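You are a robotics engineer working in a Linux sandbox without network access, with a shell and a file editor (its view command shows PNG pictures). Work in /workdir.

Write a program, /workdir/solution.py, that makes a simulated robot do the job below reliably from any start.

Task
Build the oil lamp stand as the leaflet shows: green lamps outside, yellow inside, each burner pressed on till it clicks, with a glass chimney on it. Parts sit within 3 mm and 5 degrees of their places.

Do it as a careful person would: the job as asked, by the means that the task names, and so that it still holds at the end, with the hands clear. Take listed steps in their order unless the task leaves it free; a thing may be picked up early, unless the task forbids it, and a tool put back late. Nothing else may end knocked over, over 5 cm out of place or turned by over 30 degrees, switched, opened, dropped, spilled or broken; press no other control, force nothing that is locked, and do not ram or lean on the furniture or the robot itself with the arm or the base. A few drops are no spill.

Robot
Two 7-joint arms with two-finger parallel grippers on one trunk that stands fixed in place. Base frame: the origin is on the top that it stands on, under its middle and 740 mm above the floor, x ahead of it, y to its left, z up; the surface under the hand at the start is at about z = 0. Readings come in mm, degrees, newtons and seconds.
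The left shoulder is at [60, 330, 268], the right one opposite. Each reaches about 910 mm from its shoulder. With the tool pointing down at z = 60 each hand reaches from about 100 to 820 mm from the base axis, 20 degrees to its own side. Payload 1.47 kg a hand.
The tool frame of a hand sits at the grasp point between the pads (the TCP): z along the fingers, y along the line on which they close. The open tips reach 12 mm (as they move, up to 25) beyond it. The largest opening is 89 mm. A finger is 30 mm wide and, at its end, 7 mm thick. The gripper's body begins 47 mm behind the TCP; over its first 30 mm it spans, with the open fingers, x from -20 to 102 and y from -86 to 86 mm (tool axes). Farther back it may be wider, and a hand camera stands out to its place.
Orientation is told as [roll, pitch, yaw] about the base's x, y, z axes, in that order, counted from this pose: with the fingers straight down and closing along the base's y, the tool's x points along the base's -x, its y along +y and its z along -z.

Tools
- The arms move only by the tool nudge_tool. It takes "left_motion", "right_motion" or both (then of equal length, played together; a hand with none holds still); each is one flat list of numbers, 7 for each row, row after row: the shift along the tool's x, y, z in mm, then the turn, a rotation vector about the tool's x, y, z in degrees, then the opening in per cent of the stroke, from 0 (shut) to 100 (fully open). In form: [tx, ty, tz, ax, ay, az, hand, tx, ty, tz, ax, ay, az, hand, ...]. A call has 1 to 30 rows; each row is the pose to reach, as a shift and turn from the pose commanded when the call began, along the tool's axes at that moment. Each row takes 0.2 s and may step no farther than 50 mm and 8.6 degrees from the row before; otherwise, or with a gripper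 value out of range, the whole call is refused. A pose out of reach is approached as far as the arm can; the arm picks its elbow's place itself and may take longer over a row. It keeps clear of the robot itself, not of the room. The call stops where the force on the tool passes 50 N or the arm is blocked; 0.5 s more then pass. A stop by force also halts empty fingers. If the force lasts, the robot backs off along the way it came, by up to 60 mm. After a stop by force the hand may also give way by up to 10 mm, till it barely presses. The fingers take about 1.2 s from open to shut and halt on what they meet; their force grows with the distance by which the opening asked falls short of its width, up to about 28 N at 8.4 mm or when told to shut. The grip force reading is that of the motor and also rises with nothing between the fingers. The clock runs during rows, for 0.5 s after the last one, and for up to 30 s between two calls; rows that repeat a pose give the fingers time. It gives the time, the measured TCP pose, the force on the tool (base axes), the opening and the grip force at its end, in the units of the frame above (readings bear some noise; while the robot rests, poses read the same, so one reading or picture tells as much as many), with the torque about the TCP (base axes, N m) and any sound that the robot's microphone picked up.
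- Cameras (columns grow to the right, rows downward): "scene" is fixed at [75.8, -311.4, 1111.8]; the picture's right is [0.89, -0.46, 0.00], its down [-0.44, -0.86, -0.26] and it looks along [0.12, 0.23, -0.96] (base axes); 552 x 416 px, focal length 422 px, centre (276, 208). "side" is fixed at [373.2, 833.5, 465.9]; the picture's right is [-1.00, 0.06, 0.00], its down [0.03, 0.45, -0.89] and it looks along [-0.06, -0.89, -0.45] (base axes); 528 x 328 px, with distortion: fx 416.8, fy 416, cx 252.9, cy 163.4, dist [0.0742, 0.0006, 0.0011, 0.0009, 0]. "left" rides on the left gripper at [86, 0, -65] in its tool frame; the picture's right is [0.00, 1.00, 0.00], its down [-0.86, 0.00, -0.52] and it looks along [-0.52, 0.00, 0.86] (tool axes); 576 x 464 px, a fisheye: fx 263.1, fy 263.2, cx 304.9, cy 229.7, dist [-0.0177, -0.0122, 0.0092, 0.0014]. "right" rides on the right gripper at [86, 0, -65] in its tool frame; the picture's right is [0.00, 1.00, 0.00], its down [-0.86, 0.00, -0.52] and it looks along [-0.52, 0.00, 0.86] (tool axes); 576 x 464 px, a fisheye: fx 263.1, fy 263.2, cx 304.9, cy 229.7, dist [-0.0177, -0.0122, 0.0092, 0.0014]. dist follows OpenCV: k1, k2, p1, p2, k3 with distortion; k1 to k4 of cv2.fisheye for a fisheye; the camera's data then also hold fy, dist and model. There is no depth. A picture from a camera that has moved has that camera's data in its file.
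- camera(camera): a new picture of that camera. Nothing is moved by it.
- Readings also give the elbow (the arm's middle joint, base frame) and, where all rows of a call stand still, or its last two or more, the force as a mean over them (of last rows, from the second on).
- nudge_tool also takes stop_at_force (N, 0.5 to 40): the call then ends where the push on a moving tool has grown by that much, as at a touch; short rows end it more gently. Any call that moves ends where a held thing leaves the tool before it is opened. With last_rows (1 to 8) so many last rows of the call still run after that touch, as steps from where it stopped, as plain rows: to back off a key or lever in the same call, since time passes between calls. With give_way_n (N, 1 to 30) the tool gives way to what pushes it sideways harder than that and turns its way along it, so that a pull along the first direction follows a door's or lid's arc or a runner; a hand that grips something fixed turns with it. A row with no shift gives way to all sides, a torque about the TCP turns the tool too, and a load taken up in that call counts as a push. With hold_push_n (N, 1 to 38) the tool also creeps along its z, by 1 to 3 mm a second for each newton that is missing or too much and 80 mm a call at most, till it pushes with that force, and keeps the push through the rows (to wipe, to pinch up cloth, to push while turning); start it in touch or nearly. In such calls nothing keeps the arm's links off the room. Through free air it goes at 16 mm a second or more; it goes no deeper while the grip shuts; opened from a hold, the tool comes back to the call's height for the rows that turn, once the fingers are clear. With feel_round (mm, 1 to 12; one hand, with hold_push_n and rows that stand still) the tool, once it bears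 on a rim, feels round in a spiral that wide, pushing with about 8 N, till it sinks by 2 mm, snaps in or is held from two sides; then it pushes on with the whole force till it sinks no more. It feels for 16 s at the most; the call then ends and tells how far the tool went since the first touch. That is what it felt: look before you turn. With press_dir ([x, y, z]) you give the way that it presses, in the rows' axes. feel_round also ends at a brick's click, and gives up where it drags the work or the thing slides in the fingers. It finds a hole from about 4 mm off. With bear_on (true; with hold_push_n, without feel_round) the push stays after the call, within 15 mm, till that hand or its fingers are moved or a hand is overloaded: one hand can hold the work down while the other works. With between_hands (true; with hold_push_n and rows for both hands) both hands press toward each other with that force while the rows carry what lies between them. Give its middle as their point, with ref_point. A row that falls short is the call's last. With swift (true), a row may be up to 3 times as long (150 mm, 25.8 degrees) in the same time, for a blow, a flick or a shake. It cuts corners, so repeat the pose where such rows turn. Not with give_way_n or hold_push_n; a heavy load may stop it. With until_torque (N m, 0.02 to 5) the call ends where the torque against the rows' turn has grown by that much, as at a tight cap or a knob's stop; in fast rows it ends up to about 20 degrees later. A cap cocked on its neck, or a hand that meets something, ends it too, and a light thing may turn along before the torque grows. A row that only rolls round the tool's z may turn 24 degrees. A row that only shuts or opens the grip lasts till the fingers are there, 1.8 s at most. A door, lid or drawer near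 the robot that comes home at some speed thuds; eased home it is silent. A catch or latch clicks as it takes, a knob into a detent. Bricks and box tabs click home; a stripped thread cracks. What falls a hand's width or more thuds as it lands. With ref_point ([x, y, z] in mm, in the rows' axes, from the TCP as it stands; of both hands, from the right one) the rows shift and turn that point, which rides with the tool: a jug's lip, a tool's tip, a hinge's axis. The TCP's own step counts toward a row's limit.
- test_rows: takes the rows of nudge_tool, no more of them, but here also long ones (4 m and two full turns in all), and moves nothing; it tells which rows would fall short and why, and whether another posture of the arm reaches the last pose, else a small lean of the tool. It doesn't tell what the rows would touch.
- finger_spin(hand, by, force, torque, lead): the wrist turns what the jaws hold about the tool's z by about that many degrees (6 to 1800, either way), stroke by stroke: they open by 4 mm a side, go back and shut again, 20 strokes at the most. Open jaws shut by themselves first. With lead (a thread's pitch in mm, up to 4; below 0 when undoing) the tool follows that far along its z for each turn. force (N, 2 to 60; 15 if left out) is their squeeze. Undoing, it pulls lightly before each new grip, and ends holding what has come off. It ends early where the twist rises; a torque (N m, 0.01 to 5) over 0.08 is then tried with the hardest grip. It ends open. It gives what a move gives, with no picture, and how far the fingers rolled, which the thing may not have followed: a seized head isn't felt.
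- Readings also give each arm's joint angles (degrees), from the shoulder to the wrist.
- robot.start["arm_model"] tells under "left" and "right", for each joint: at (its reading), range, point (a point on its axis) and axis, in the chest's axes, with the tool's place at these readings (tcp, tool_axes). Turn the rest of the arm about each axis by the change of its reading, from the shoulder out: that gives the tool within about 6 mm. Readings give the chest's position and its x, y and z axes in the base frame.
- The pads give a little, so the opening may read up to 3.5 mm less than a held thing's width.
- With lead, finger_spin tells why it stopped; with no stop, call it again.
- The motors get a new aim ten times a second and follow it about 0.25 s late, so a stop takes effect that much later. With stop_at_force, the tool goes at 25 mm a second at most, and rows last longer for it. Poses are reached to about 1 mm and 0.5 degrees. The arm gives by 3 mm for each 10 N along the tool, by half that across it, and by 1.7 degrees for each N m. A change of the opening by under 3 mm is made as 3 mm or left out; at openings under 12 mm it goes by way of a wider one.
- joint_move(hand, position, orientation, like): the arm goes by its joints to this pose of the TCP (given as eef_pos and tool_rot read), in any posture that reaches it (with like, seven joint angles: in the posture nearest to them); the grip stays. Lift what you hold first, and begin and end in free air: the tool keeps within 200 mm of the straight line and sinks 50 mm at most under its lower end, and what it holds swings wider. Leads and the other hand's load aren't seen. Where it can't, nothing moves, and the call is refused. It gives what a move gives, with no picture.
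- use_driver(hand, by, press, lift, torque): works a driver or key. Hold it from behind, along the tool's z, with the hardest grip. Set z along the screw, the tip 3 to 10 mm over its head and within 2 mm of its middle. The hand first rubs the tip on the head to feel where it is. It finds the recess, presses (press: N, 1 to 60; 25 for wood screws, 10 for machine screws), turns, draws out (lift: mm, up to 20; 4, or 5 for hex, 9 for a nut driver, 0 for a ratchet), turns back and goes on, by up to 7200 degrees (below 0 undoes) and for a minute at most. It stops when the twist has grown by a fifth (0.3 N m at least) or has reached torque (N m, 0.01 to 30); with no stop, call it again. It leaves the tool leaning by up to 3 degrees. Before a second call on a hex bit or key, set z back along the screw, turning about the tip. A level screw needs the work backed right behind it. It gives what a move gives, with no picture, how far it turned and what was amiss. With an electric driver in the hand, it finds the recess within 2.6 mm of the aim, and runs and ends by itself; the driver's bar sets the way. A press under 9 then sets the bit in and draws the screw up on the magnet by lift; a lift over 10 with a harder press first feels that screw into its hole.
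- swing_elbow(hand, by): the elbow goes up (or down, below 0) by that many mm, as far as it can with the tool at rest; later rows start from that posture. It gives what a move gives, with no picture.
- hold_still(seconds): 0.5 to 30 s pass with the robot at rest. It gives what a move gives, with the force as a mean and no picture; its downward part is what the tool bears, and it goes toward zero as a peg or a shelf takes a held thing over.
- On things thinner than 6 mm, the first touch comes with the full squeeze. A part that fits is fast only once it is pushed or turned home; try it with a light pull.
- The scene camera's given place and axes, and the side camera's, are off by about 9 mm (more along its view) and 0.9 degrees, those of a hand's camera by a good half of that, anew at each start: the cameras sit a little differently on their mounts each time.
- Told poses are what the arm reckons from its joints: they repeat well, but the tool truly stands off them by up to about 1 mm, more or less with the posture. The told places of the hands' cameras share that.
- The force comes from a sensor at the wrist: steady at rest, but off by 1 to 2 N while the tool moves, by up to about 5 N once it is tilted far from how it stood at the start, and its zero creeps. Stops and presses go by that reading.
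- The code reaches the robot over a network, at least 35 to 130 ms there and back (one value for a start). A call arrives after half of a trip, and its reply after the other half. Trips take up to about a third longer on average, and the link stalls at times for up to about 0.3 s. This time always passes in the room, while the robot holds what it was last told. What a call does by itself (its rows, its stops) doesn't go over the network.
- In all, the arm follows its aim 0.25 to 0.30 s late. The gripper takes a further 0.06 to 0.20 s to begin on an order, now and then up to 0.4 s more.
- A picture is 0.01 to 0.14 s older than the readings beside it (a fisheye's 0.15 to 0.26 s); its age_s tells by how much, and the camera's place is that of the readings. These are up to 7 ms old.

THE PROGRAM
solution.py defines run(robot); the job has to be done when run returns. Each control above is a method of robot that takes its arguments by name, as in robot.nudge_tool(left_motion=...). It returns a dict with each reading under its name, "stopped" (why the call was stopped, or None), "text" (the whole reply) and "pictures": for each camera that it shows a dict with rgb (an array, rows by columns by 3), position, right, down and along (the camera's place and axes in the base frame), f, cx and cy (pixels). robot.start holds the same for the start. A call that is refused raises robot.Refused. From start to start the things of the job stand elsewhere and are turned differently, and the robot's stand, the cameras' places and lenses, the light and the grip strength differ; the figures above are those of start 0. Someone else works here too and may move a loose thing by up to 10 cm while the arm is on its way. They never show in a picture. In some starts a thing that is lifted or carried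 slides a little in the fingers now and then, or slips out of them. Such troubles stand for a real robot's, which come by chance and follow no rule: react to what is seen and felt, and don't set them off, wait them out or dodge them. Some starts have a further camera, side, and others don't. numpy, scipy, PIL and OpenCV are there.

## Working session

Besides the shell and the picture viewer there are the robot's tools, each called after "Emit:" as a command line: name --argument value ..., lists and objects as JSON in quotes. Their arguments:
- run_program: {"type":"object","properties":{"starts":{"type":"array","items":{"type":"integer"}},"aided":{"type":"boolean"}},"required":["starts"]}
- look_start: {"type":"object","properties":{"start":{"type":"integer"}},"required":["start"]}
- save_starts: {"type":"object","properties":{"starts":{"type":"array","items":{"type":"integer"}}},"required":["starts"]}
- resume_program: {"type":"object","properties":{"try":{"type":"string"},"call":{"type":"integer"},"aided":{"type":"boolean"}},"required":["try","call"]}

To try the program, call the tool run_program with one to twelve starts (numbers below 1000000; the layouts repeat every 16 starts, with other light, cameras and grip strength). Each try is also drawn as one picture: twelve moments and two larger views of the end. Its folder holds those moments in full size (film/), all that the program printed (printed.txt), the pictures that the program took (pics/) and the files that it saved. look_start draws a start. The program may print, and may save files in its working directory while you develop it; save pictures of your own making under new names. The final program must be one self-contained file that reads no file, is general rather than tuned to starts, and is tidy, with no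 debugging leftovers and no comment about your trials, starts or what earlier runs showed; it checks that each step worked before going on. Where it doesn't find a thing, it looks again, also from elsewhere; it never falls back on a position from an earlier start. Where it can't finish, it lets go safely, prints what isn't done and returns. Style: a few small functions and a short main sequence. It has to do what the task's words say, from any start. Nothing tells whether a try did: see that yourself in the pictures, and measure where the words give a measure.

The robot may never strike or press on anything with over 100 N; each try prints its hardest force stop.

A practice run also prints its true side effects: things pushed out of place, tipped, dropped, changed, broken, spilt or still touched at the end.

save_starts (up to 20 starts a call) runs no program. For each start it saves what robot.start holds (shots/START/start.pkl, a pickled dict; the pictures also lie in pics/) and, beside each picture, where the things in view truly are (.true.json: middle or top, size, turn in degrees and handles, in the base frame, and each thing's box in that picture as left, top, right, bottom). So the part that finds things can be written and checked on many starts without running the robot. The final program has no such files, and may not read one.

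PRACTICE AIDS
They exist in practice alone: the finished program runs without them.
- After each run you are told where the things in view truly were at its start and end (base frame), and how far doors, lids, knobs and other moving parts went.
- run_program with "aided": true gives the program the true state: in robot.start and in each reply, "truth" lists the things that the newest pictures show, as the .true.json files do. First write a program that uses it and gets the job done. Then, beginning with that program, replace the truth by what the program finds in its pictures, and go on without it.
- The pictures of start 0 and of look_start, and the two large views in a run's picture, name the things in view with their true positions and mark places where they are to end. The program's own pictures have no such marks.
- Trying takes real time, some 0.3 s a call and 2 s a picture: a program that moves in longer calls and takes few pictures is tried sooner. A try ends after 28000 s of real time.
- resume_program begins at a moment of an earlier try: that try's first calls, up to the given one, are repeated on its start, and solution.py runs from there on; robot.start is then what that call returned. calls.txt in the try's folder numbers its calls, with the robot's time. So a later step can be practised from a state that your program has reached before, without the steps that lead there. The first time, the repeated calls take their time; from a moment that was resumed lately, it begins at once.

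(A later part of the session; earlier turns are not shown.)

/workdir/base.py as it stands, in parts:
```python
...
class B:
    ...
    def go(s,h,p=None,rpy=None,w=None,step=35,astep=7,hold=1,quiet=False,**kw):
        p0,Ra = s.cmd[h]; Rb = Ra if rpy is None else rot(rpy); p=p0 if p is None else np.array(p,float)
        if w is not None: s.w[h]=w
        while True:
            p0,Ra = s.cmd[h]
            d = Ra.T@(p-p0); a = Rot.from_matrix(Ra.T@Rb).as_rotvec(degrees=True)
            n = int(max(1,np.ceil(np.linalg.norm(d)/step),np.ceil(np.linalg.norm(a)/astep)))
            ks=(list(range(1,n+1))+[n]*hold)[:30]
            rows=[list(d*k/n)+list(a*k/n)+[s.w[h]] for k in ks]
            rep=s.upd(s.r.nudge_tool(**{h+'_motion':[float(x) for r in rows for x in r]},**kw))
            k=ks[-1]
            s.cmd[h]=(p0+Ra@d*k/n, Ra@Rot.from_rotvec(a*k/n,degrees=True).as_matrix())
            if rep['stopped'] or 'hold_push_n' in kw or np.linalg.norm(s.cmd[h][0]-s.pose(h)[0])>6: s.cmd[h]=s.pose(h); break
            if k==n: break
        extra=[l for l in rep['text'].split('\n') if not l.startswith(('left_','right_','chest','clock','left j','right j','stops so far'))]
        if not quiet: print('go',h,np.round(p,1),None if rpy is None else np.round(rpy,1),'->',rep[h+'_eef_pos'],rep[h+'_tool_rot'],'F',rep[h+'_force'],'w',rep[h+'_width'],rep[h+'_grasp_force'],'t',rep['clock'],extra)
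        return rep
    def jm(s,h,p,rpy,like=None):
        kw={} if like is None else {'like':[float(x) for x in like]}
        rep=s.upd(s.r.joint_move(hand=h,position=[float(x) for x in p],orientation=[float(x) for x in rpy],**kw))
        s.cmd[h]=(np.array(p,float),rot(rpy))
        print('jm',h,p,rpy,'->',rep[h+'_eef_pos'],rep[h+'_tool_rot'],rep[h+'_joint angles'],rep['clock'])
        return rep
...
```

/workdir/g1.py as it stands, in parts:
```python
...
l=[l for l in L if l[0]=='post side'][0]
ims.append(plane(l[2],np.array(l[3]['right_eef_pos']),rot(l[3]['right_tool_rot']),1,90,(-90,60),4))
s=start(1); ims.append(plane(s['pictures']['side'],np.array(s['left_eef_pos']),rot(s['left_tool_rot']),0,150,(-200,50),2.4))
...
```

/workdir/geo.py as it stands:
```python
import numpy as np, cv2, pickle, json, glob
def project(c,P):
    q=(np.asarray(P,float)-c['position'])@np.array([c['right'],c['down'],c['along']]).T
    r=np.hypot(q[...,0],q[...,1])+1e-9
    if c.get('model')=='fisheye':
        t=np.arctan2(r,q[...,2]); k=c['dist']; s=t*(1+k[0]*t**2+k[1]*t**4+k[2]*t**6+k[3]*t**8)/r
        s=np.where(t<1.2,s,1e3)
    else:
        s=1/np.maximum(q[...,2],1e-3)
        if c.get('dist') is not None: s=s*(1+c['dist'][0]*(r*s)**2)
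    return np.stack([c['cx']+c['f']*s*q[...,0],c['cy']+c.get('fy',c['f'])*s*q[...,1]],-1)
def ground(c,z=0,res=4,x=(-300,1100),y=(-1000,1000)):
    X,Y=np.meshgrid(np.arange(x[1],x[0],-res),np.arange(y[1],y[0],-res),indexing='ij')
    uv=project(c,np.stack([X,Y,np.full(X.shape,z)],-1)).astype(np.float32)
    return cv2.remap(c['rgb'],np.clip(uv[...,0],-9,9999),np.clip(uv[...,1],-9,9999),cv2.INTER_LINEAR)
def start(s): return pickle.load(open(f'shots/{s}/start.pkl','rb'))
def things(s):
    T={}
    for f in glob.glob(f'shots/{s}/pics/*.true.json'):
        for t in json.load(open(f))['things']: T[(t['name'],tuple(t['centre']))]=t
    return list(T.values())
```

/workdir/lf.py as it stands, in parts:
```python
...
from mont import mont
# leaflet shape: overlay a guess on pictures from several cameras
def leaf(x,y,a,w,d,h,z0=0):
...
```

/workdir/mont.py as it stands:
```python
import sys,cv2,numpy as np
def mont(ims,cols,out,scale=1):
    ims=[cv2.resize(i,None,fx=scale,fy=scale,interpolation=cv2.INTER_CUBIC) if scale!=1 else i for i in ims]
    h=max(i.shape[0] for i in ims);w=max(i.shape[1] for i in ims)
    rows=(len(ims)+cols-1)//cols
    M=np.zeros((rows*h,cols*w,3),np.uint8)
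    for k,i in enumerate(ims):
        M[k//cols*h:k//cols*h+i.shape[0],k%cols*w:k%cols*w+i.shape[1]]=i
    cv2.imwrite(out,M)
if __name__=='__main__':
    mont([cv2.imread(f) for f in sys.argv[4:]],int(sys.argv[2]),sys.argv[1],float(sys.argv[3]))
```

```bash
cd /workdir; cat > src/a_head.py <<'E'
"""Builds the oil lamp stand: two posts, the rail, four tanks, four burners, four chimneys.

Lengths are mm, angles degrees, forces newtons; a pose is a 4 x 4 matrix in the base frame.
"""
import itertools
from collections import namedtuple

import cv2
import numpy as np
from scipy import ndimage
from scipy.optimize import least_squares
from scipy.spatial.transform import Rotation


class Trouble(Exception):
    """A step did not go as planned."""


# ---------------------------------------------------------------- geometry

def pose(x=0, y=0, z=0, roll=0, pitch=0, yaw=0):
    m = np.eye(4)
    m[:3, :3] = Rotation.from_euler("xyz", [roll, pitch, yaw], degrees=True).as_matrix()
    m[:3, 3] = x, y, z
    return m


DOWN = pose(pitch=180)
inv = np.linalg.inv


def moved(m, points):
    return np.asarray(points, float) @ m[:3, :3].T + m[:3, 3]


def heading(m):
    return np.degrees(np.arctan2(-m[0, 1], m[1, 1]))


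def wrap(angle, period=360):
    return (angle + period / 2) % period - period / 2


def apart(a, b):
    """Horizontal distance between two poses."""
    return np.hypot(*(a[:2, 3] - b[:2, 3]))


def difference(a, b):
    """Shift and turn from pose a to pose b, along the axes of a."""
    d = inv(a) @ b
    return np.r_[d[:3, 3], Rotation.from_matrix(d[:3, :3]).as_rotvec(degrees=True)]


def displaced(m, change):
    """The opposite of difference()."""
    d = np.eye(4)
    d[:3, :3] = Rotation.from_rotvec(change[3:], degrees=True).as_matrix()
    d[:3, 3] = change[:3]
    return m @ d


def block(xs, ys, zs, step=12):
    """Points that fill a box."""
    axes = [np.linspace(a, b, int(abs(b - a) / step) + 2) for a, b in (xs, ys, zs)]
    return np.array(list(itertools.product(*axes)))


E
cat > src/c_hand.py <<'E'
# ---------------------------------------------------------------- the hands

STROKE = 88.8
CAMERA = pose(86.3, 0, -64.7) @ pose(pitch=-31.1) @ pose(yaw=90)


def tip_reach(width):
    """How far the finger tips stand out beyond the TCP; they advance as they shut."""
    return np.sqrt(2989 - (width / 2 - 9.4) ** 2) - 30


def hand_blocks(width):
    """Fingers, knuckles, links and body as point clouds in the tool frame."""
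    tip, half = tip_reach(width), width / 2
    finger = [(15, 7, 0, 15), (15, 13, 15, 38), (19, 20, 38, 52), (12, 33, 52, 62), (12, 45, 62, 78)]
    blocks = [block((-x, x), (s * half, s * (half + y)), (tip - a, tip - b))
              for x, y, a, b in finger for s in (1, -1)]
    return blocks + [block((-32, 32), (-52, 52), (-47, -110), 25)]


def hand_points(width):
    camera = block((70, 110), (-16, 16), (-56, -95), 20)
    wrist = block((-45, 45), (-55, 55), (-110, -260), 60)
    return np.concatenate(hand_blocks(width) + [camera, wrist])


class Hand:
    """One arm. Long moves are planned in polar poses about its shoulder: radius,
    azimuth (outward is positive), height, wrist turn and lean about the closing line."""

    def __init__(self, robot, name):
        self.robot, self.name = robot, name
        self.side = 1 if name == "left" else -1
        self.shoulder = np.array(robot.start["arm_model"][name]["point"][0][:2])
        self.mount = np.zeros(6)
        self.opening = STROKE
        self.load = np.empty((0, 3))
        self.read(robot.start)
        self.aim = self.pose

    def read(self, reply):
        def value(key):
            return np.array(reply[f"{self.name}_{key}"], float)
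        self.pose = pose(*value("eef_pos"), *value("tool_rot")) @ DOWN
        self.force, self.width, self.joints = value("force"), float(value("width")), value("joint angles")
        self.text = reply["text"]

    def rows(self, poses):
        opening = 100 * min(self.opening / STROKE, 1)
        return {f"{self.name}_motion": [float(v) for p in poses for v in (*difference(self.aim, p), opening)]}

    def play(self, poses, **options):
        """Runs through the poses; tells whether the call was stopped."""
        for first in range(0, len(poses), 30):
            part = poses[first:first + 30]
            reply = self.robot.nudge_tool(**self.rows(part), **options)
            self.read(reply)
            if reply["stopped"] or "out of reach" in self.text or "hold_push_n" in options:
                self.aim = self.pose
                return bool(reply["stopped"]) or "out of reach" in self.text
            self.aim = displaced(part[-1], 0.5 * difference(part[-1], self.pose))
        return False

    def line(self, goal, step=30):
        change = difference(self.aim, goal)
        count = int(max(np.linalg.norm(change[:3]) / step, np.linalg.norm(change[3:]) / 7)) + 1
        return [displaced(self.aim, change * (k + 1) / count) for k in range(count)]

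    def follow(self, poses):
        if self.play(poses + poses[-1:]):
            raise Trouble(f"the {self.name} hand was held up on its way")

    def glide(self, goal, step=30):
        self.follow(self.line(goal, step))

    def jaws(self, opening):
        self.opening = opening
        self.play([self.aim])

    def reaches(self, poses):
        picks = np.unique(np.linspace(0, len(poses) - 1, 30).round().astype(int))
        try:
            return "fall short" not in self.robot.test_rows(**self.rows([poses[k] for k in picks]))["text"]
        except self.robot.Refused:
            return False

    def place_of(self, polar):
        radius, azimuth, z, turn, lean = polar
        a = np.radians(azimuth)
        x, y = self.shoulder + radius * np.array([np.cos(a), self.side * np.sin(a)])
        return pose(x, y, z, 0, lean, self.side * (azimuth + turn)) @ DOWN

    def polar_of(self, m, near=180):
        x, y = m[:2, 3] - self.shoulder
        azimuth = np.degrees(np.arctan2(self.side * y, x))
        turn = near + wrap(self.side * heading(m) - azimuth - near)
        lean = np.degrees(np.arctan2(m[2, 0], -m[2, 2]))
        return np.array([np.hypot(x, y), azimuth, m[2, 3], turn, lean])

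    def polar(self):
        return self.polar_of(self.aim, near=self.joints[6] + 180)

    def arc(self, stops):
        """The poses of a way through polar poses."""
        poses = []
        for a, b in zip(stops, stops[1:]):
            d = np.subtract(b, a)
            length = np.linalg.norm([d[0], d[2], np.radians(d[1]) * max(a[0], b[0])])
            count = int(np.ceil(max(length / 40, np.hypot(d[1] + d[3], d[4]) / 7.5) - 0.05))
            poses += [self.place_of(a + d * (k + 1) / count) for k in range(count)]
        return poses or [self.place_of(stops[-1])]

    def look(self):
        return View(self.robot.camera(camera=self.name)["pictures"][self.name], self)


E
cat > src/b_view.py <<'E'
# ---------------------------------------------------------------- pictures

class View:
    """A picture with its camera; a hand's camera rides on that hand's calibrated mount."""

    def __init__(self, picture, hand=None):
        self.picture, self.hand = picture, hand
        self.rgb = picture["rgb"].astype(np.float32)
        self.told = np.eye(4)
        self.told[:3] = np.array([picture[k] for k in ("right", "down", "along", "position")]).T
        self.usable = np.zeros(self.rgb.shape[:2], np.float32)
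        self.usable[3:-3, 3:-3] = 1
        if hand:
            self.tool = self.told @ inv(CAMERA)
            self.tool[:3, 3] = hand.pose[:3, 3]
            self.told = self.tool @ CAMERA
            rows, columns = np.indices(self.usable.shape)
            self.usable *= np.hypot(columns - picture["cx"], rows - picture["cy"]) < 1.05 * picture["f"]
            self.hide(hand_blocks(hand.width))

    def hide(self, blocks):
        covered = np.zeros(self.usable.shape, np.uint8)
        for points in blocks:
            uv = self.project(moved(self.tool, points))
            cv2.fillConvexPoly(covered, cv2.convexHull(uv.astype(np.int32)), 1)
        margin = 9 if self.hand.mount.any() else 41
        self.usable = self.usable * (cv2.dilate(covered, np.ones((margin, margin))) == 0)

    def camera(self, mount=None):
        if self.hand is None:
            return self.told
        return displaced(self.told, self.hand.mount if mount is None else mount)

    def project(self, points, mount=None):
        p = self.picture
        x, y, z = np.moveaxis(moved(inv(self.camera(mount)), points), -1, 0)
        if p.get("model") == "fisheye":
            off = np.hypot(x, y) + 1e-9
            angle = np.arctan2(off, z)
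            scale = angle * np.polyval([*p["dist"][::-1], 1], np.minimum(angle, 1.3) ** 2) / off
        else:
            scale = 1 / np.maximum(z, 1)
        return np.stack([p["cx"] + p["f"] * scale * x, p["cy"] + p.get("fy", p["f"]) * scale * y], -1)


def sample(image, uv, how=cv2.INTER_LINEAR):
    uv = np.clip(uv, -9, 9999).astype(np.float32)
    return cv2.remap(image, uv[..., 0], uv[..., 1], how)


E
cat > src/d_room.py <<'E'
# ---------------------------------------------------------------- the room

def table_grid(z, step):
    x, y = np.meshgrid(np.arange(-200, 1000, step), np.arange(-900, 900, step), indexing="ij")
    return np.stack([x, y, np.full(x.shape, z)], -1).astype(float)


def plan_view(views, measure, grid):
    """The least that any view shows of a measure at each grid point; NaN where none sees it."""
    least = np.full(grid.shape[:2], np.nan, np.float32)
    for view in views:
        uv = view.project(grid)
        least = np.fmin(least, np.where(sample(view.usable, uv) > 0.99, sample(measure(view), uv), np.nan))
    return least


def match(image, grid, pattern, angles):
    """Where and how turned pattern(x, y), a map of +1, 0 and -1, fits a plan view best."""
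    step = grid[1, 0, 0] - grid[0, 0, 0]
    span = np.arange(-(280 // step), 280 // step + 1) * step
    x, y = np.meshgrid(span, span, indexing="ij")
    found = []
    for angle in angles:
        c, s = np.cos(np.radians(angle)), np.sin(np.radians(angle))
        kernel = pattern(c * x + s * y, c * y - s * x).astype(np.float32)
        kernel = kernel / np.where(kernel > 0, (kernel > 0).sum(), (kernel < 0).sum()).astype(np.float32)
        score = cv2.filter2D(image, -1, kernel, borderType=cv2.BORDER_CONSTANT)
        at = np.unravel_index(score.argmax(), score.shape)
        found.append((score[at], pose(*grid[at][:2], yaw=angle)))
    return max(found, key=lambda f: f[0])


def find_leaflet(views):
    """The middle of the leaflet's lower edge, with x toward the wall behind it."""
    def brightness(view):
        grey = cv2.morphologyEx(view.rgb.mean(2), cv2.MORPH_CLOSE, np.ones((5, 5)))
        uv = view.project(grid[40:90, 60:165])
        return grey / np.percentile(sample(grey, uv)[sample(view.usable, uv) > 0.99], 40)

    def pattern(x, y):
        return 2 * ((0 < x) & (x < 60) & (abs(y) < 218)) - ((-30 < x) & (x < 60) & (abs(y) < 270))

    grid = table_grid(0, 8)
    white = np.clip(np.nan_to_num(plan_view(views, brightness, grid)) * 4 - 5, 0, 1)
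    white[np.hypot(grid[..., 0], grid[..., 1]) < 300] = 0
    return match(white, grid, pattern, range(-80, 81, 2))


E
cat > t_leaf.py <<'E'
import glob
exec(''.join(open(f).read() for f in sorted(glob.glob('src/[a-d]_*.py'))))
from geo import start
from mont import mont
class Rb: pass
ims=[]
for s in range(16):
    r=Rb(); r.start=start(s); H=[Hand(r,n) for n in('left','right')]
    V=[View(r.start['pictures']['scene'])]+[View(r.start['pictures'][h.name],h) for h in H]
    sc,m=find_leaflet(V); print(s,round(sc,2),m[:2,3],heading(m).round())
    if s<8: ims.append((V[1+s%2].rgb*(0.4+0.6*V[1+s%2].usable[...,None]))[:,:,::-1].astype(np.uint8))
mont(ims,4,'v/a.png',0.6)
E
python3 t_leaf.py
```

```text
0 0.79 [-200.  676.] -2.0
1 0.74 [696.   4.] 6.0
2 0.84 [-24. 828.] -66.0
3 0.79 [-200. -684.] 2.0
4 0.79 [-32. 644.] -66.0
5 0.8 [ 216. -580.] 70.0
6 0.87 [-200. -452.] 2.0
7 0.78 [680.  12.] 2.0
8 0.68 [  24. -468.] 20.0
9 0.86 [-160. -508.] 22.0
10 0.8 [ -24. -724.] 28.0
11 0.86 [ 736. -708.] 26.0
12 0.78 [-200.  580.] -2.0
13 0.87 [-144. -588.] 20.0
14 0.72 [ -48. -620.] 72.0
15 0.87 [ 752. -724.] 26.0
```

View /workdir/v/a.png

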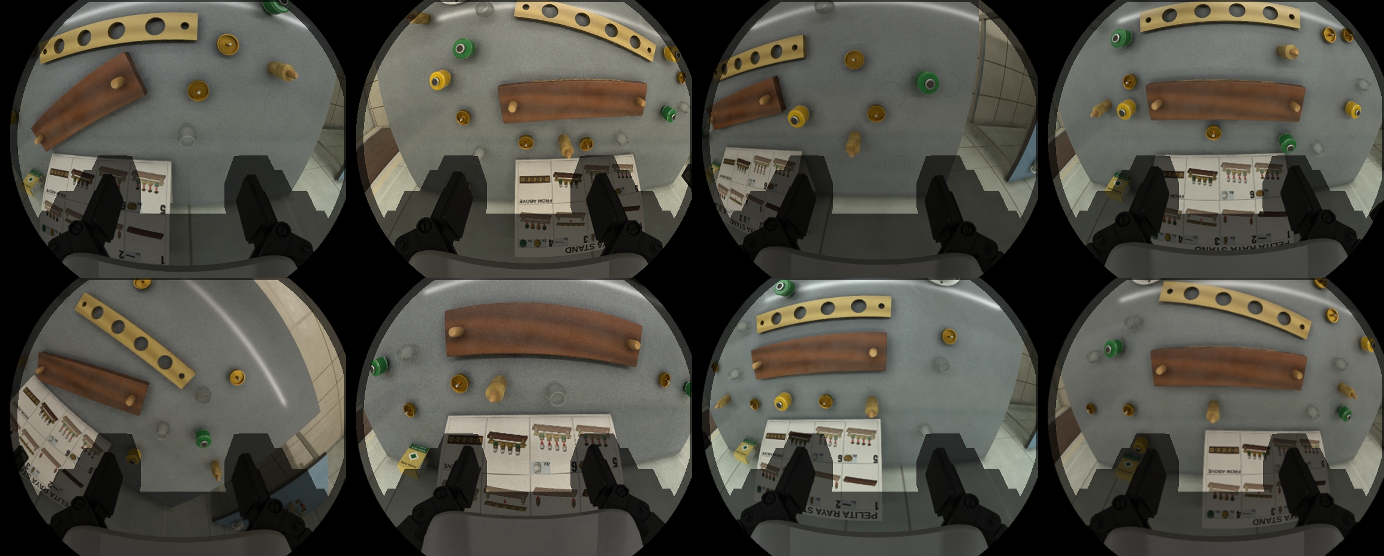

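```bash
cd /workdir; python3 - <<'E'
s=open('src/c_hand.py').read()
s=s.replace("return blocks + [block((-32, 32), (-52, 52), (-47, -110), 25)]","return blocks + [block((-22, 22), (y, y + 26), (-47, -100), 25) for y in range(-52, 52, 26)]")
s=s.replace("wrist = block((-45, 45), (-55, 55), (-110, -260), 60)","wrist = block((-42, 42), (-55, 55), (-90, -260), 60)")
open('src/c_hand.py','w').write(s)
s=open('src/d_room.py').read()
s=s.replace("""    white = np.clip(np.nan_to_num(plan_view(views, brightness, grid)) * 4 - 5, 0, 1)
    white[np.hypot(grid[..., 0], grid[..., 1]) < 300] = 0
""","""    white = np.nan_to_num(np.clip(plan_view(views, brightness, grid) * 4 - 5.5, -0.5, 0.5))
    global DBG; DBG=white
""")
open('src/d_room.py','w').write(s)
s=open('t_leaf.py').read()
s=s.replace("    if s<8: ims.append((V[1+s%2].rgb*(0.4+0.6*V[1+s%2].usable[...,None]))[:,:,::-1].astype(np.uint8))","    ims.append(cv2.cvtColor(((DBG[::-1,::-1]+.5)*255).astype(np.uint8),cv2.COLOR_GRAY2BGR))").replace("4,'v/a.png',0.6","4,'v/a.png',1.5")
open('t_leaf.py','w').write(s)
E
python3 t_leaf.py
```

```text
0 0.65 [912. 420.] -10.0
1 0.74 [696.   4.] 6.0
2 0.56 [680.  68.] 10.0
3 0.59 [ 792. -364.] -2.0
4 0.63 [   0. -404.] -20.0
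5 0.57 [ 800. -140.] -10.0
6 0.76 [624. -36.] 6.0
7 0.78 [680.  12.] 2.0
8 0.65 [ 672. -116.] 2.0
9 0.78 [592.   4.] 2.0
10 0.7 [ 720. -796.] 26.0
11 0.78 [ 728. -692.] 26.0
12 0.71 [896. -92.] -4.0
13 0.62 [ 128. -548.] -46.0
14 0.72 [816. -60.] -6.0
15 0.73 [ 744. -708.] 26.0
```

View /workdir/v/a.png

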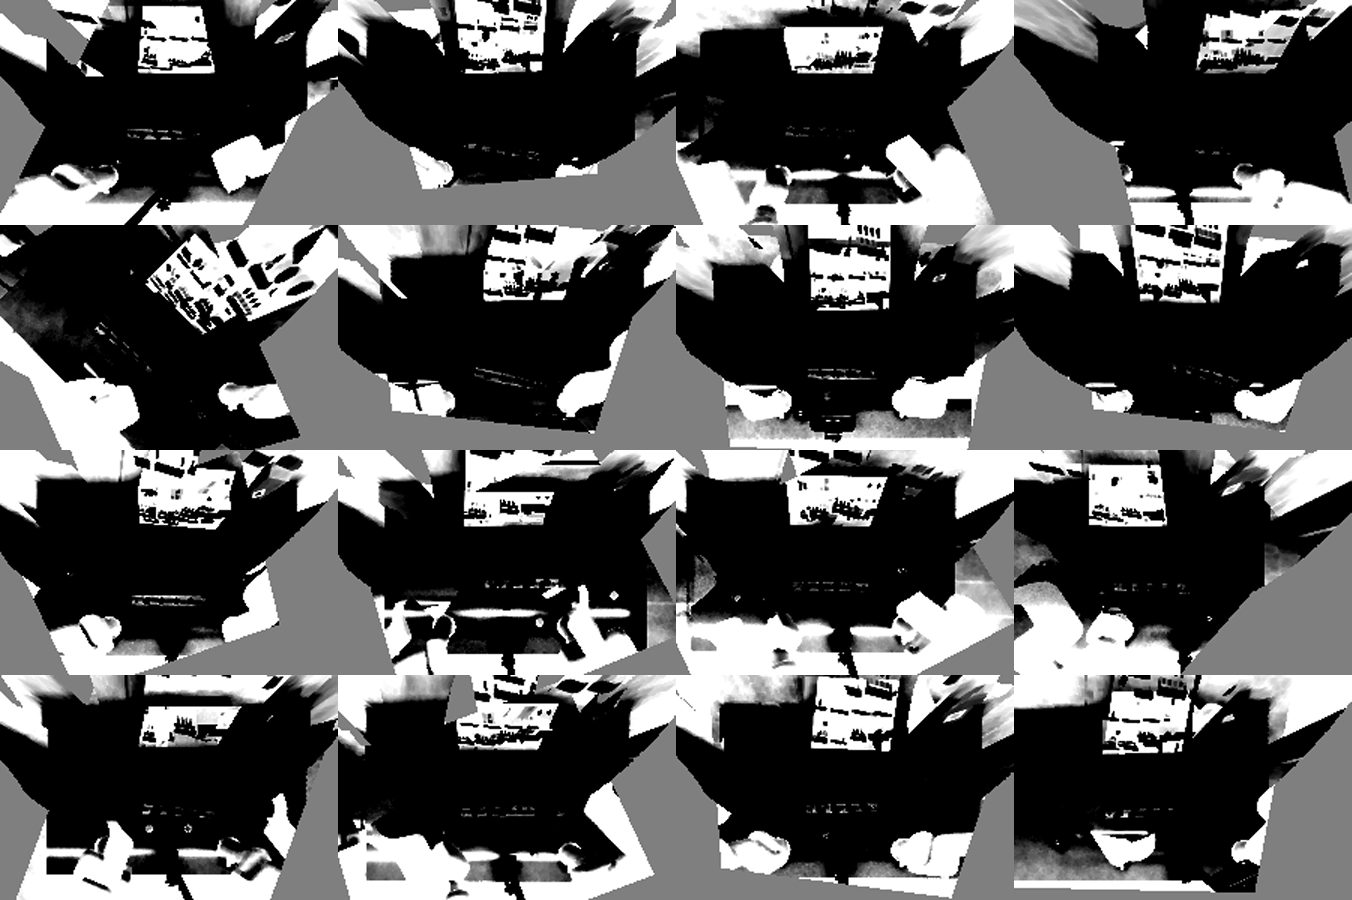

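```bash
cd /workdir; python3 - <<'E'
s=open('src/d_room.py').read()
s=s.replace("""        grey = cv2.morphologyEx(view.rgb.mean(2), cv2.MORPH_CLOSE, np.ones((5, 5)))
""","""        grey = cv2.morphologyEx(view.rgb.mean(2), cv2.MORPH_CLOSE, np.ones((13, 13)))
""")
s=s.replace("""        return 2 * ((0 < x) & (x < 60) & (abs(y) < 218)) - ((-30 < x) & (x < 60) & (abs(y) < 270))
""","""        sheet = (0 < x) & (x < 50) & (abs(y) < 215)
        return 1 * sheet - ((-50 < x) & (x < 0) & (abs(y) < 400)) - ((0 < x) & (x < 90) & (abs(abs(y) - 325) < 90))
""")
s=s.replace("280 // step","420 // step")
s=s.replace("""    global DBG""","""    white = cv2.morphologyEx(white, cv2.MORPH_CLOSE, np.ones((7, 7)))
    global DBG""")
open('src/d_room.py','w').write(s)
E
python3 t_leaf.py
```

```text
0 0.95 [608. -52.] -0.0
1 0.87 [616.  20.] -0.0
2 0.93 [608.  60.] -0.0
3 0.74 [ 648. -308.] -0.0
4 0.93 [552. -52.] -40.0
5 0.98 [ 600. -100.] -0.0
6 0.95 [544. -44.] -0.0
7 0.92 [600.  12.] -0.0
8 0.97 [592. -60.] -4.0
9 0.95 [600.  12.] -0.0
10 0.86 [616.  60.] -0.0
11 0.97 [592. 284.] -0.0
12 0.72 [632. -68.] -0.0
13 0.93 [616.  28.] -0.0
14 0.98 [600. -36.] -0.0
15 0.97 [584. 204.] -0.0
```

View /workdir/v/a.png

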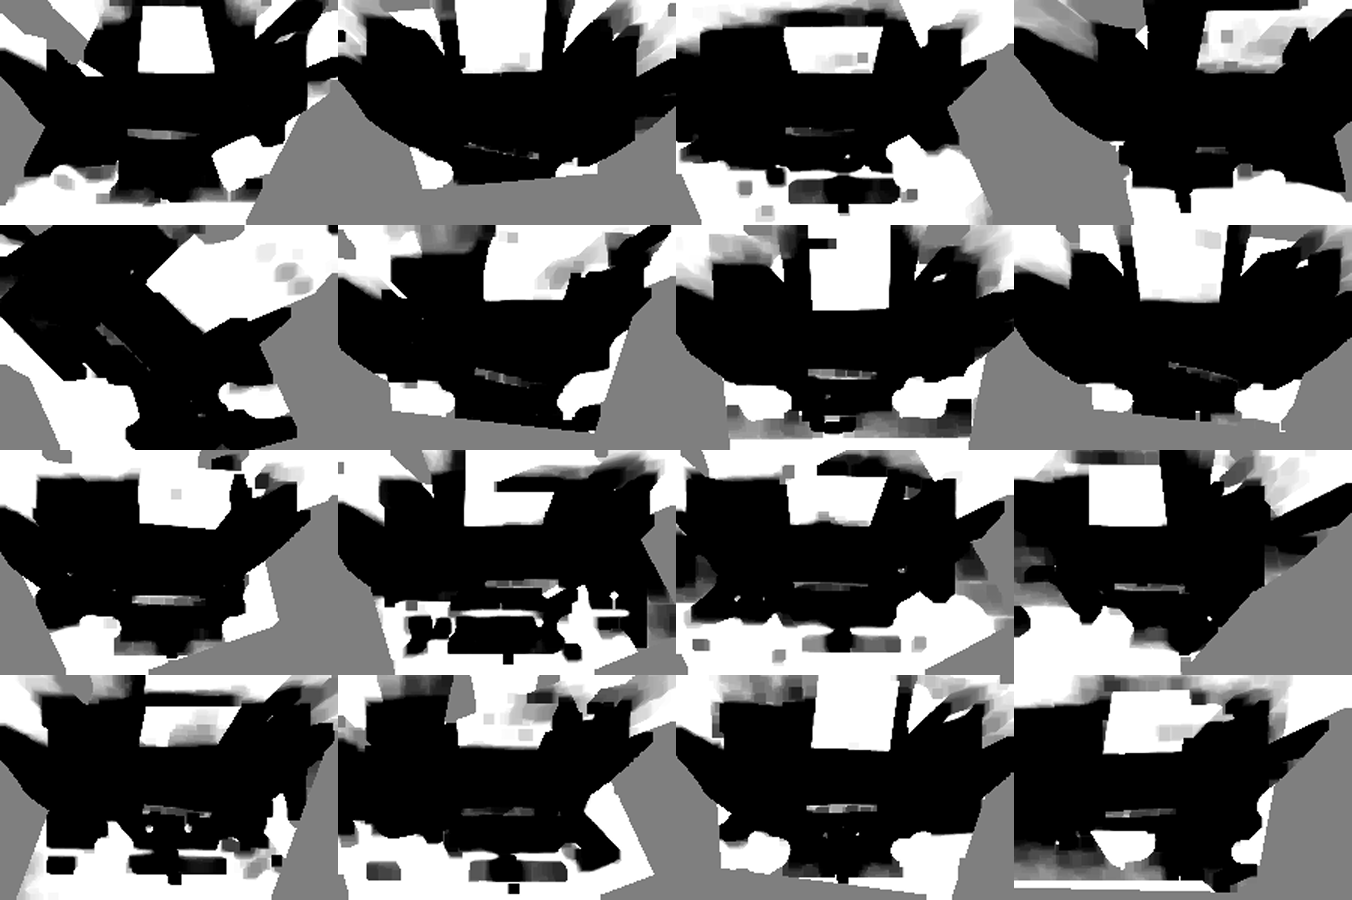

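```bash
cd /workdir; python3 - <<'E'
s=open('src/d_room.py').read()
s=s.replace("    global DBG; DBG=white\n","").replace("* 4 - 5.5,","* 5 - 6.5,")
s+='''Solid = namedtuple("Solid", "pose half_x half_y radius top")


class Room:
    """What is known of the table: the leaflet, the loose parts and the stand as built so far."""

    def __init__(self, hands, leaflet):
        self.leaflet = leaflet
        self.fixed = [Solid(pose(*hand.shoulder), 0, 0, 50, 330) for hand in hands]
        self.fixed += [Solid(pose(), 0, 0, 45, 110), Solid(pose(-10), 75, 25, 0, 120), Solid(pose(-70), 40, 0, 25, 700)]
        self.loose, self.built, self.clutter = [], [], []

    def solids(self, but=()):
        return self.fixed + self.clutter

    def clearance(self, points, but=()):
        """The least distance from the points (last but one axis) to anything on the table or the wall."""
        u, v, z = np.moveaxis(moved(inv(self.leaflet), points), -1, 0)
        gap = np.minimum(200 - u, np.maximum.reduce([0.5 * z - 0.866 * u, abs(v) - 225, z - 275]))
        for solid in self.solids(but):
            x, y, _ = np.moveaxis(abs(moved(inv(solid.pose), points)), -1, 0)
            aside = np.hypot(np.maximum(x - solid.half_x, 0), np.maximum(y - solid.half_y, 0)) - solid.radius
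            gap = np.minimum(gap, np.maximum(aside, z - solid.top))
        return gap.min(-1)


def room_for(hand, room, poses, but=()):
    points = np.concatenate([hand_points(hand.opening), hand.load])
    return room.clearance(np.array([moved(p, points) for p in poses]), but)


def route(hand, room, start, goal, height):
    """A clear way between two polar poses that rises to the height, swings round and sinks; or None."""
    def raised(q):
        return np.array([q[0], q[1], max(q[2], height), q[3], q[4]])

    def cruising(q, widest):
        return np.array([np.clip(q[0], 240, widest), *raised(q)[1:4], 0])

    for widest in (620, 400, 240):
        stops = [raised(start), cruising(start, widest), cruising(goal, widest), raised(goal)]
        swing = hand.arc(stops)
        gaps = room_for(hand, room, swing)
        if gaps.min() >= min(20, gaps[0] - 1, gaps[-1] - 1):
            rise, sink = hand.arc([start, stops[0]]), hand.arc([stops[-1], goal])
            return rise + rise[-1:] + swing + swing[-1:] + sink
    return None


def travel(hand, room, goal, height):
    way = route(hand, room, hand.polar(), goal, height)
    if way is None:
        raise Trouble(f"no clear way for the {hand.name} hand")
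    hand.follow(way)


def park(hand, room):
    spots = [np.array([230, azimuth, 320, 90, 0]) for azimuth in (60, 90, 30, 0, -30)]
    spot = max(spots, key=lambda q: min(room_for(hand, room, [hand.place_of(q)])[0], 50))
    if np.linalg.norm(hand.polar() - spot) > 15:
        travel(hand, room, spot, 290)


def survey(hand, room):
    """Pictures of this hand's side of the table, from a wide and a narrow ring."""
    spots = [(330, -60, 290, 90, 0)] + [(520, azimuth, 290, 90, 0) for azimuth in (-45, -15, 15, 45, 75)]
    spots += [(340, azimuth, 290, 250, 0) for azimuth in (100, 70, 35, 0, -35, -65)]
    views = []
    for spot in map(np.array, spots):
        while spot[0] > 240 and room_for(hand, room, [hand.place_of(spot)])[0] < 30:
            spot[0] -= 40
        way = route(hand, room, hand.polar(), spot, 290)
        if way and room_for(hand, room, way[-1:])[0] >= 30 and hand.reaches(way):
            hand.follow(way)
            views.append(hand.look())
    return views


'''
open('src/d_room.py','w').write(s)
E
cat > dbg_log.py <<'E'

import pickle as _pickle, time as _time
class _Rec:
    def __init__(s, robot): s._r=robot; s.start=robot.start; s.Refused=robot.Refused; s.log=[('start',{},robot.start)]; s.n=0; s.last=dict(robot.start)
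    def __getattr__(s, k):
        f=getattr(s._r,k)
        def g(**kw):
            rep=f(**kw); s.n+=1; s.log.append((k,kw,rep)); s.last.update(rep)
            if k=='test_rows':
                if 'fall short' in rep['text']: print('   [%d]'%s.n,rep['text'][:200])
            else:
                extra=[l for l in rep['text'].split('\n') if not l.startswith(('left_','right_','chest','clock','left j','right j','stops so far','taken'))]
                if extra: print('   [%d]'%s.n,k,extra)
            return rep
        return g
_run=run
def run(robot):
    global REC
    REC=r=_Rec(robot)
    try: _run(r)
    finally: _pickle.dump(r.log,open('log.pkl','wb'))
E
cat > ex5.py <<'E'
def run(robot):
    hands=[Hand(robot,n) for n in ('left','right')]
    views=[View(robot.start['pictures']['scene'])]+[View(robot.start['pictures'][h.name],h) for h in hands]
    score,leaflet=find_leaflet(views); print(score,leaflet[:2,3],heading(leaflet))
    room=Room(hands,leaflet)
    for h in hands: park(h,room); print(h.name,h.polar().round(),h.joints)
    robot.camera(camera='scene')
    for h in hands:
        v=survey(h,room); print(len(v),h.joints); park(h,room); print(h.name,h.polar().round(),h.joints)
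E
cat src/[a-d]_*.py ex5.py dbg_log.py > solution.py
```

```text
(no output)
```

Emit:
run_program --starts '[4,0]'

```text
start 4: the program ran to its end; ended at 102 s after 74 calls; force stops 0; side effects: none; picture: runs/006_start4/film.png
truly, at the start (base frame, mm): stand foot middle [426.0, 74.0, 30.0], turned 69.0 degrees; bamboo post middle [771.0, 498.0, 44.0], turned 89.0 degrees; bamboo post middle [312.0, -233.0, 44.0], turned 20.0 degrees; bamboo rail middle [319.0, 239.0, 8.0], turned -131.0 degrees; lamp tank middle [29.0, -104.0, 29.0], turned -165.0 degrees; lamp chimney middle [103.0, 107.0, 28.0], turned -113.0 degrees; lamp tank middle [708.0, 202.0, 29.0], turned 21.0 degrees; lamp chimney middle [592.0, 314.0, 28.0], turned -161.0 degrees; lamp tank middle [-42.0, -154.0, 29.0], turned 46.0 degrees; lamp chimney middle [479.0, 426.0, 28.0], turned 34.0 degrees; lamp tank middle [623.0, 436.0, 29.0], turned 147.0 degrees; lamp chimney middle [134.0, 29.0, 28.0], turned -13.0 degrees; wick burner middle [430.0, 517.0, 17.0], turned 21.0 degrees; wick burner middle [225.0, -204.0, 17.0], turned -31.0 degrees; wick burner middle [178.0, 274.0, 17.0], turned 101.0 degrees; wick burner middle [196.0, -288.0, 17.0], turned -54.0 degrees
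truly, at the end (base frame, mm): stand foot middle [426.0, 74.0, 30.0], turned 69.0 degrees; bamboo post middle [771.0, 498.0, 44.0], turned 89.0 degrees; bamboo post middle [312.0, -233.0, 44.0], turned 20.0 degrees; bamboo rail middle [319.0, 239.0, 8.0], turned -131.0 degrees; lamp tank middle [29.0, -104.0, 29.0], turned -165.0 degrees; lamp chimney middle [103.0, 107.0, 28.0], turned -113.0 degrees; lamp tank middle [708.0, 202.0, 29.0], turned 21.0 degrees; lamp chimney middle [592.0, 314.0, 28.0], turned -161.0 degrees; lamp tank middle [-42.0, -154.0, 29.0], turned 46.0 degrees; lamp chimney middle [479.0, 426.0, 28.0], turned 34.0 degrees; lamp tank middle [623.0, 436.0, 29.0], turned 147.0 degrees; lamp chimney middle [134.0, 29.0, 28.0], turned -13.0 degrees; wick burner middle [430.0, 517.0, 17.0], turned 21.0 degrees; wick burner middle [225.0, -204.0, 17.0], turned -31.0 degrees; wick burner middle [178.0, 274.0, 17.0], turned 101.0 degrees; wick burner middle [196.0, -288.0, 17.0], turned -54.0 degrees
0.949707 [552. -44.] -42.0
left [230.  60. 320.  90.  -0.] [  1.  -65.2 -31.2 138.6 -28.7 101.7 -49.5]
right [230.  60. 320.  90.  -0.] [-30.2 -53.5 -17.5 140.7 -14.1  91.4 -71.3]
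   [23] left hand would fall short: row 27, 28, 29 (row 27: the arm would meet the robot's body; short by 1.0 mm and 34.0 degrees; another posture of the arm reaches the last pose)
11 [ 151.3   73.7 -129.2  126.6   51.8  108.8   17.2]
left [230.  60. 320.  90.   0.] [  91.7   52.9 -163.4  140.6   13.3   91.2 -107.7]
   [58] right hand would fall short: row 27, 28, 29 (row 27: the arm would meet the robot's body; short by 1.0 mm and 34.0 degrees; another posture of the arm reaches the last pose)
11 [ -8.3 -52.6  50.  129.6  37.5  90.2  33. ]
right [230.  60. 320.  90.   0.] [-30.7 -53.1 -17.4 140.5 -13.7  91.3 -71.5]

start 0: the program ran to its end; ended at 95 s after 69 calls; force stops 0; side effects: none; picture: runs/006_start0/film.png
truly, at the start (base frame, mm): stand foot middle [448.0, -87.0, 30.0], turned -68.0 degrees; bamboo post middle [349.0, 397.0, 44.0], turned 100.0 degrees; bamboo post middle [279.0, -325.0, 44.0], turned -121.0 degrees; bamboo rail middle [277.0, 26.0, 8.0], turned -91.0 degrees; lamp tank middle [151.0, -477.0, 29.0], turned 70.0 degrees; lamp chimney middle [255.0, -426.0, 28.0], turned -115.0 degrees; lamp tank middle [145.0, 249.0, 29.0], turned -102.0 degrees; lamp chimney middle [507.0, 205.0, 28.0], turned 27.0 degrees; lamp tank middle [431.0, -421.0, 29.0], turned 63.0 degrees; lamp chimney middle [119.0, 109.0, 28.0], turned -103.0 degrees; lamp tank middle [201.0, 378.0, 29.0], turned -53.0 degrees; lamp chimney middle [155.0, -369.0, 28.0], turned 138.0 degrees; wick burner middle [412.0, 226.0, 17.0], turned -140.0 degrees; wick burner middle [246.0, -217.0, 17.0], turned 60.0 degrees; wick burner middle [314.0, 280.0, 17.0], turned 124.0 degrees; wick burner middle [298.0, -549.0, 17.0], turned 24.0 degrees
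truly, at the end (base frame, mm): stand foot middle [448.0, -87.0, 30.0], turned -68.0 degrees; bamboo post middle [349.0, 397.0, 44.0], turned 100.0 degrees; bamboo post middle [279.0, -325.0, 44.0], turned -121.0 degrees; bamboo rail middle [277.0, 26.0, 8.0], turned -91.0 degrees; lamp tank middle [151.0, -477.0, 29.0], turned 70.0 degrees; lamp chimney middle [255.0, -426.0, 28.0], turned -115.0 degrees; lamp tank middle [145.0, 249.0, 29.0], turned -102.0 degrees; lamp chimney middle [507.0, 205.0, 28.0], turned 27.0 degrees; lamp tank middle [431.0, -421.0, 29.0], turned 63.0 degrees; lamp chimney middle [119.0, 109.0, 28.0], turned -103.0 degrees; lamp tank middle [201.0, 378.0, 29.0], turned -53.0 degrees; lamp chimney middle [155.0, -369.0, 28.0], turned 138.0 degrees; wick burner middle [412.0, 226.0, 17.0], turned -140.0 degrees; wick burner middle [246.0, -217.0, 17.0], turned 60.0 degrees; wick burner middle [314.0, 280.0, 17.0], turned 124.0 degrees; wick burner middle [298.0, -549.0, 17.0], turned 24.0 degrees
0.96143615 [608. -52.] -0.0
left [230.  60. 320.  90.   0.] [-24.1 -55.4 -21.  140.5 -17.   92.6 -67.4]
right [230.  60. 320.  90.  -0.] [-157.2   78.5  145.6  136.3  -37.5  114.4  -32.6]
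   [22] left hand would fall short: row 27, 28, 29 (row 27: the arm would meet the robot's body; short by 1.0 mm and 35.0 degrees; another posture of the arm reaches the last pose)
11 [ 19.6 -35.   35.2 131.7  19.9  78.6  50.8]
left [230.  60. 320.  90.  -0.] [ -4.4 -62.4 -29.3 139.  -26.2  99.1 -53.5]
   [54] right hand would fall short: row 7, 8, 9, 10, 11 (row 7: joint 1 at its end (1 is at the shoulder); short by 41.0 mm and 5.0 degrees; another posture of the arm reaches the last pose)
   [55] right hand would fall short: row 25, 26, 27, 28, 29, 30 (row 25: the arm would meet the robot's body; short by 2.0 mm and 63.0 degrees; another posture of the arm reaches the last pose)
   [56] right hand would fall short: row 27, 28, 29 (row 27: the arm would meet the robot's body; short by 1.0 mm and 34.0 degrees; another posture of the arm reaches the last pose)
9 [-27.5 -72.7  51.  126.9  51.2 107.4  18.2]
right [230.  60. 320.  90.  -0.] [-54.7 -49.9  -3.1 141.1  -2.6  88.8 -86.5]
```

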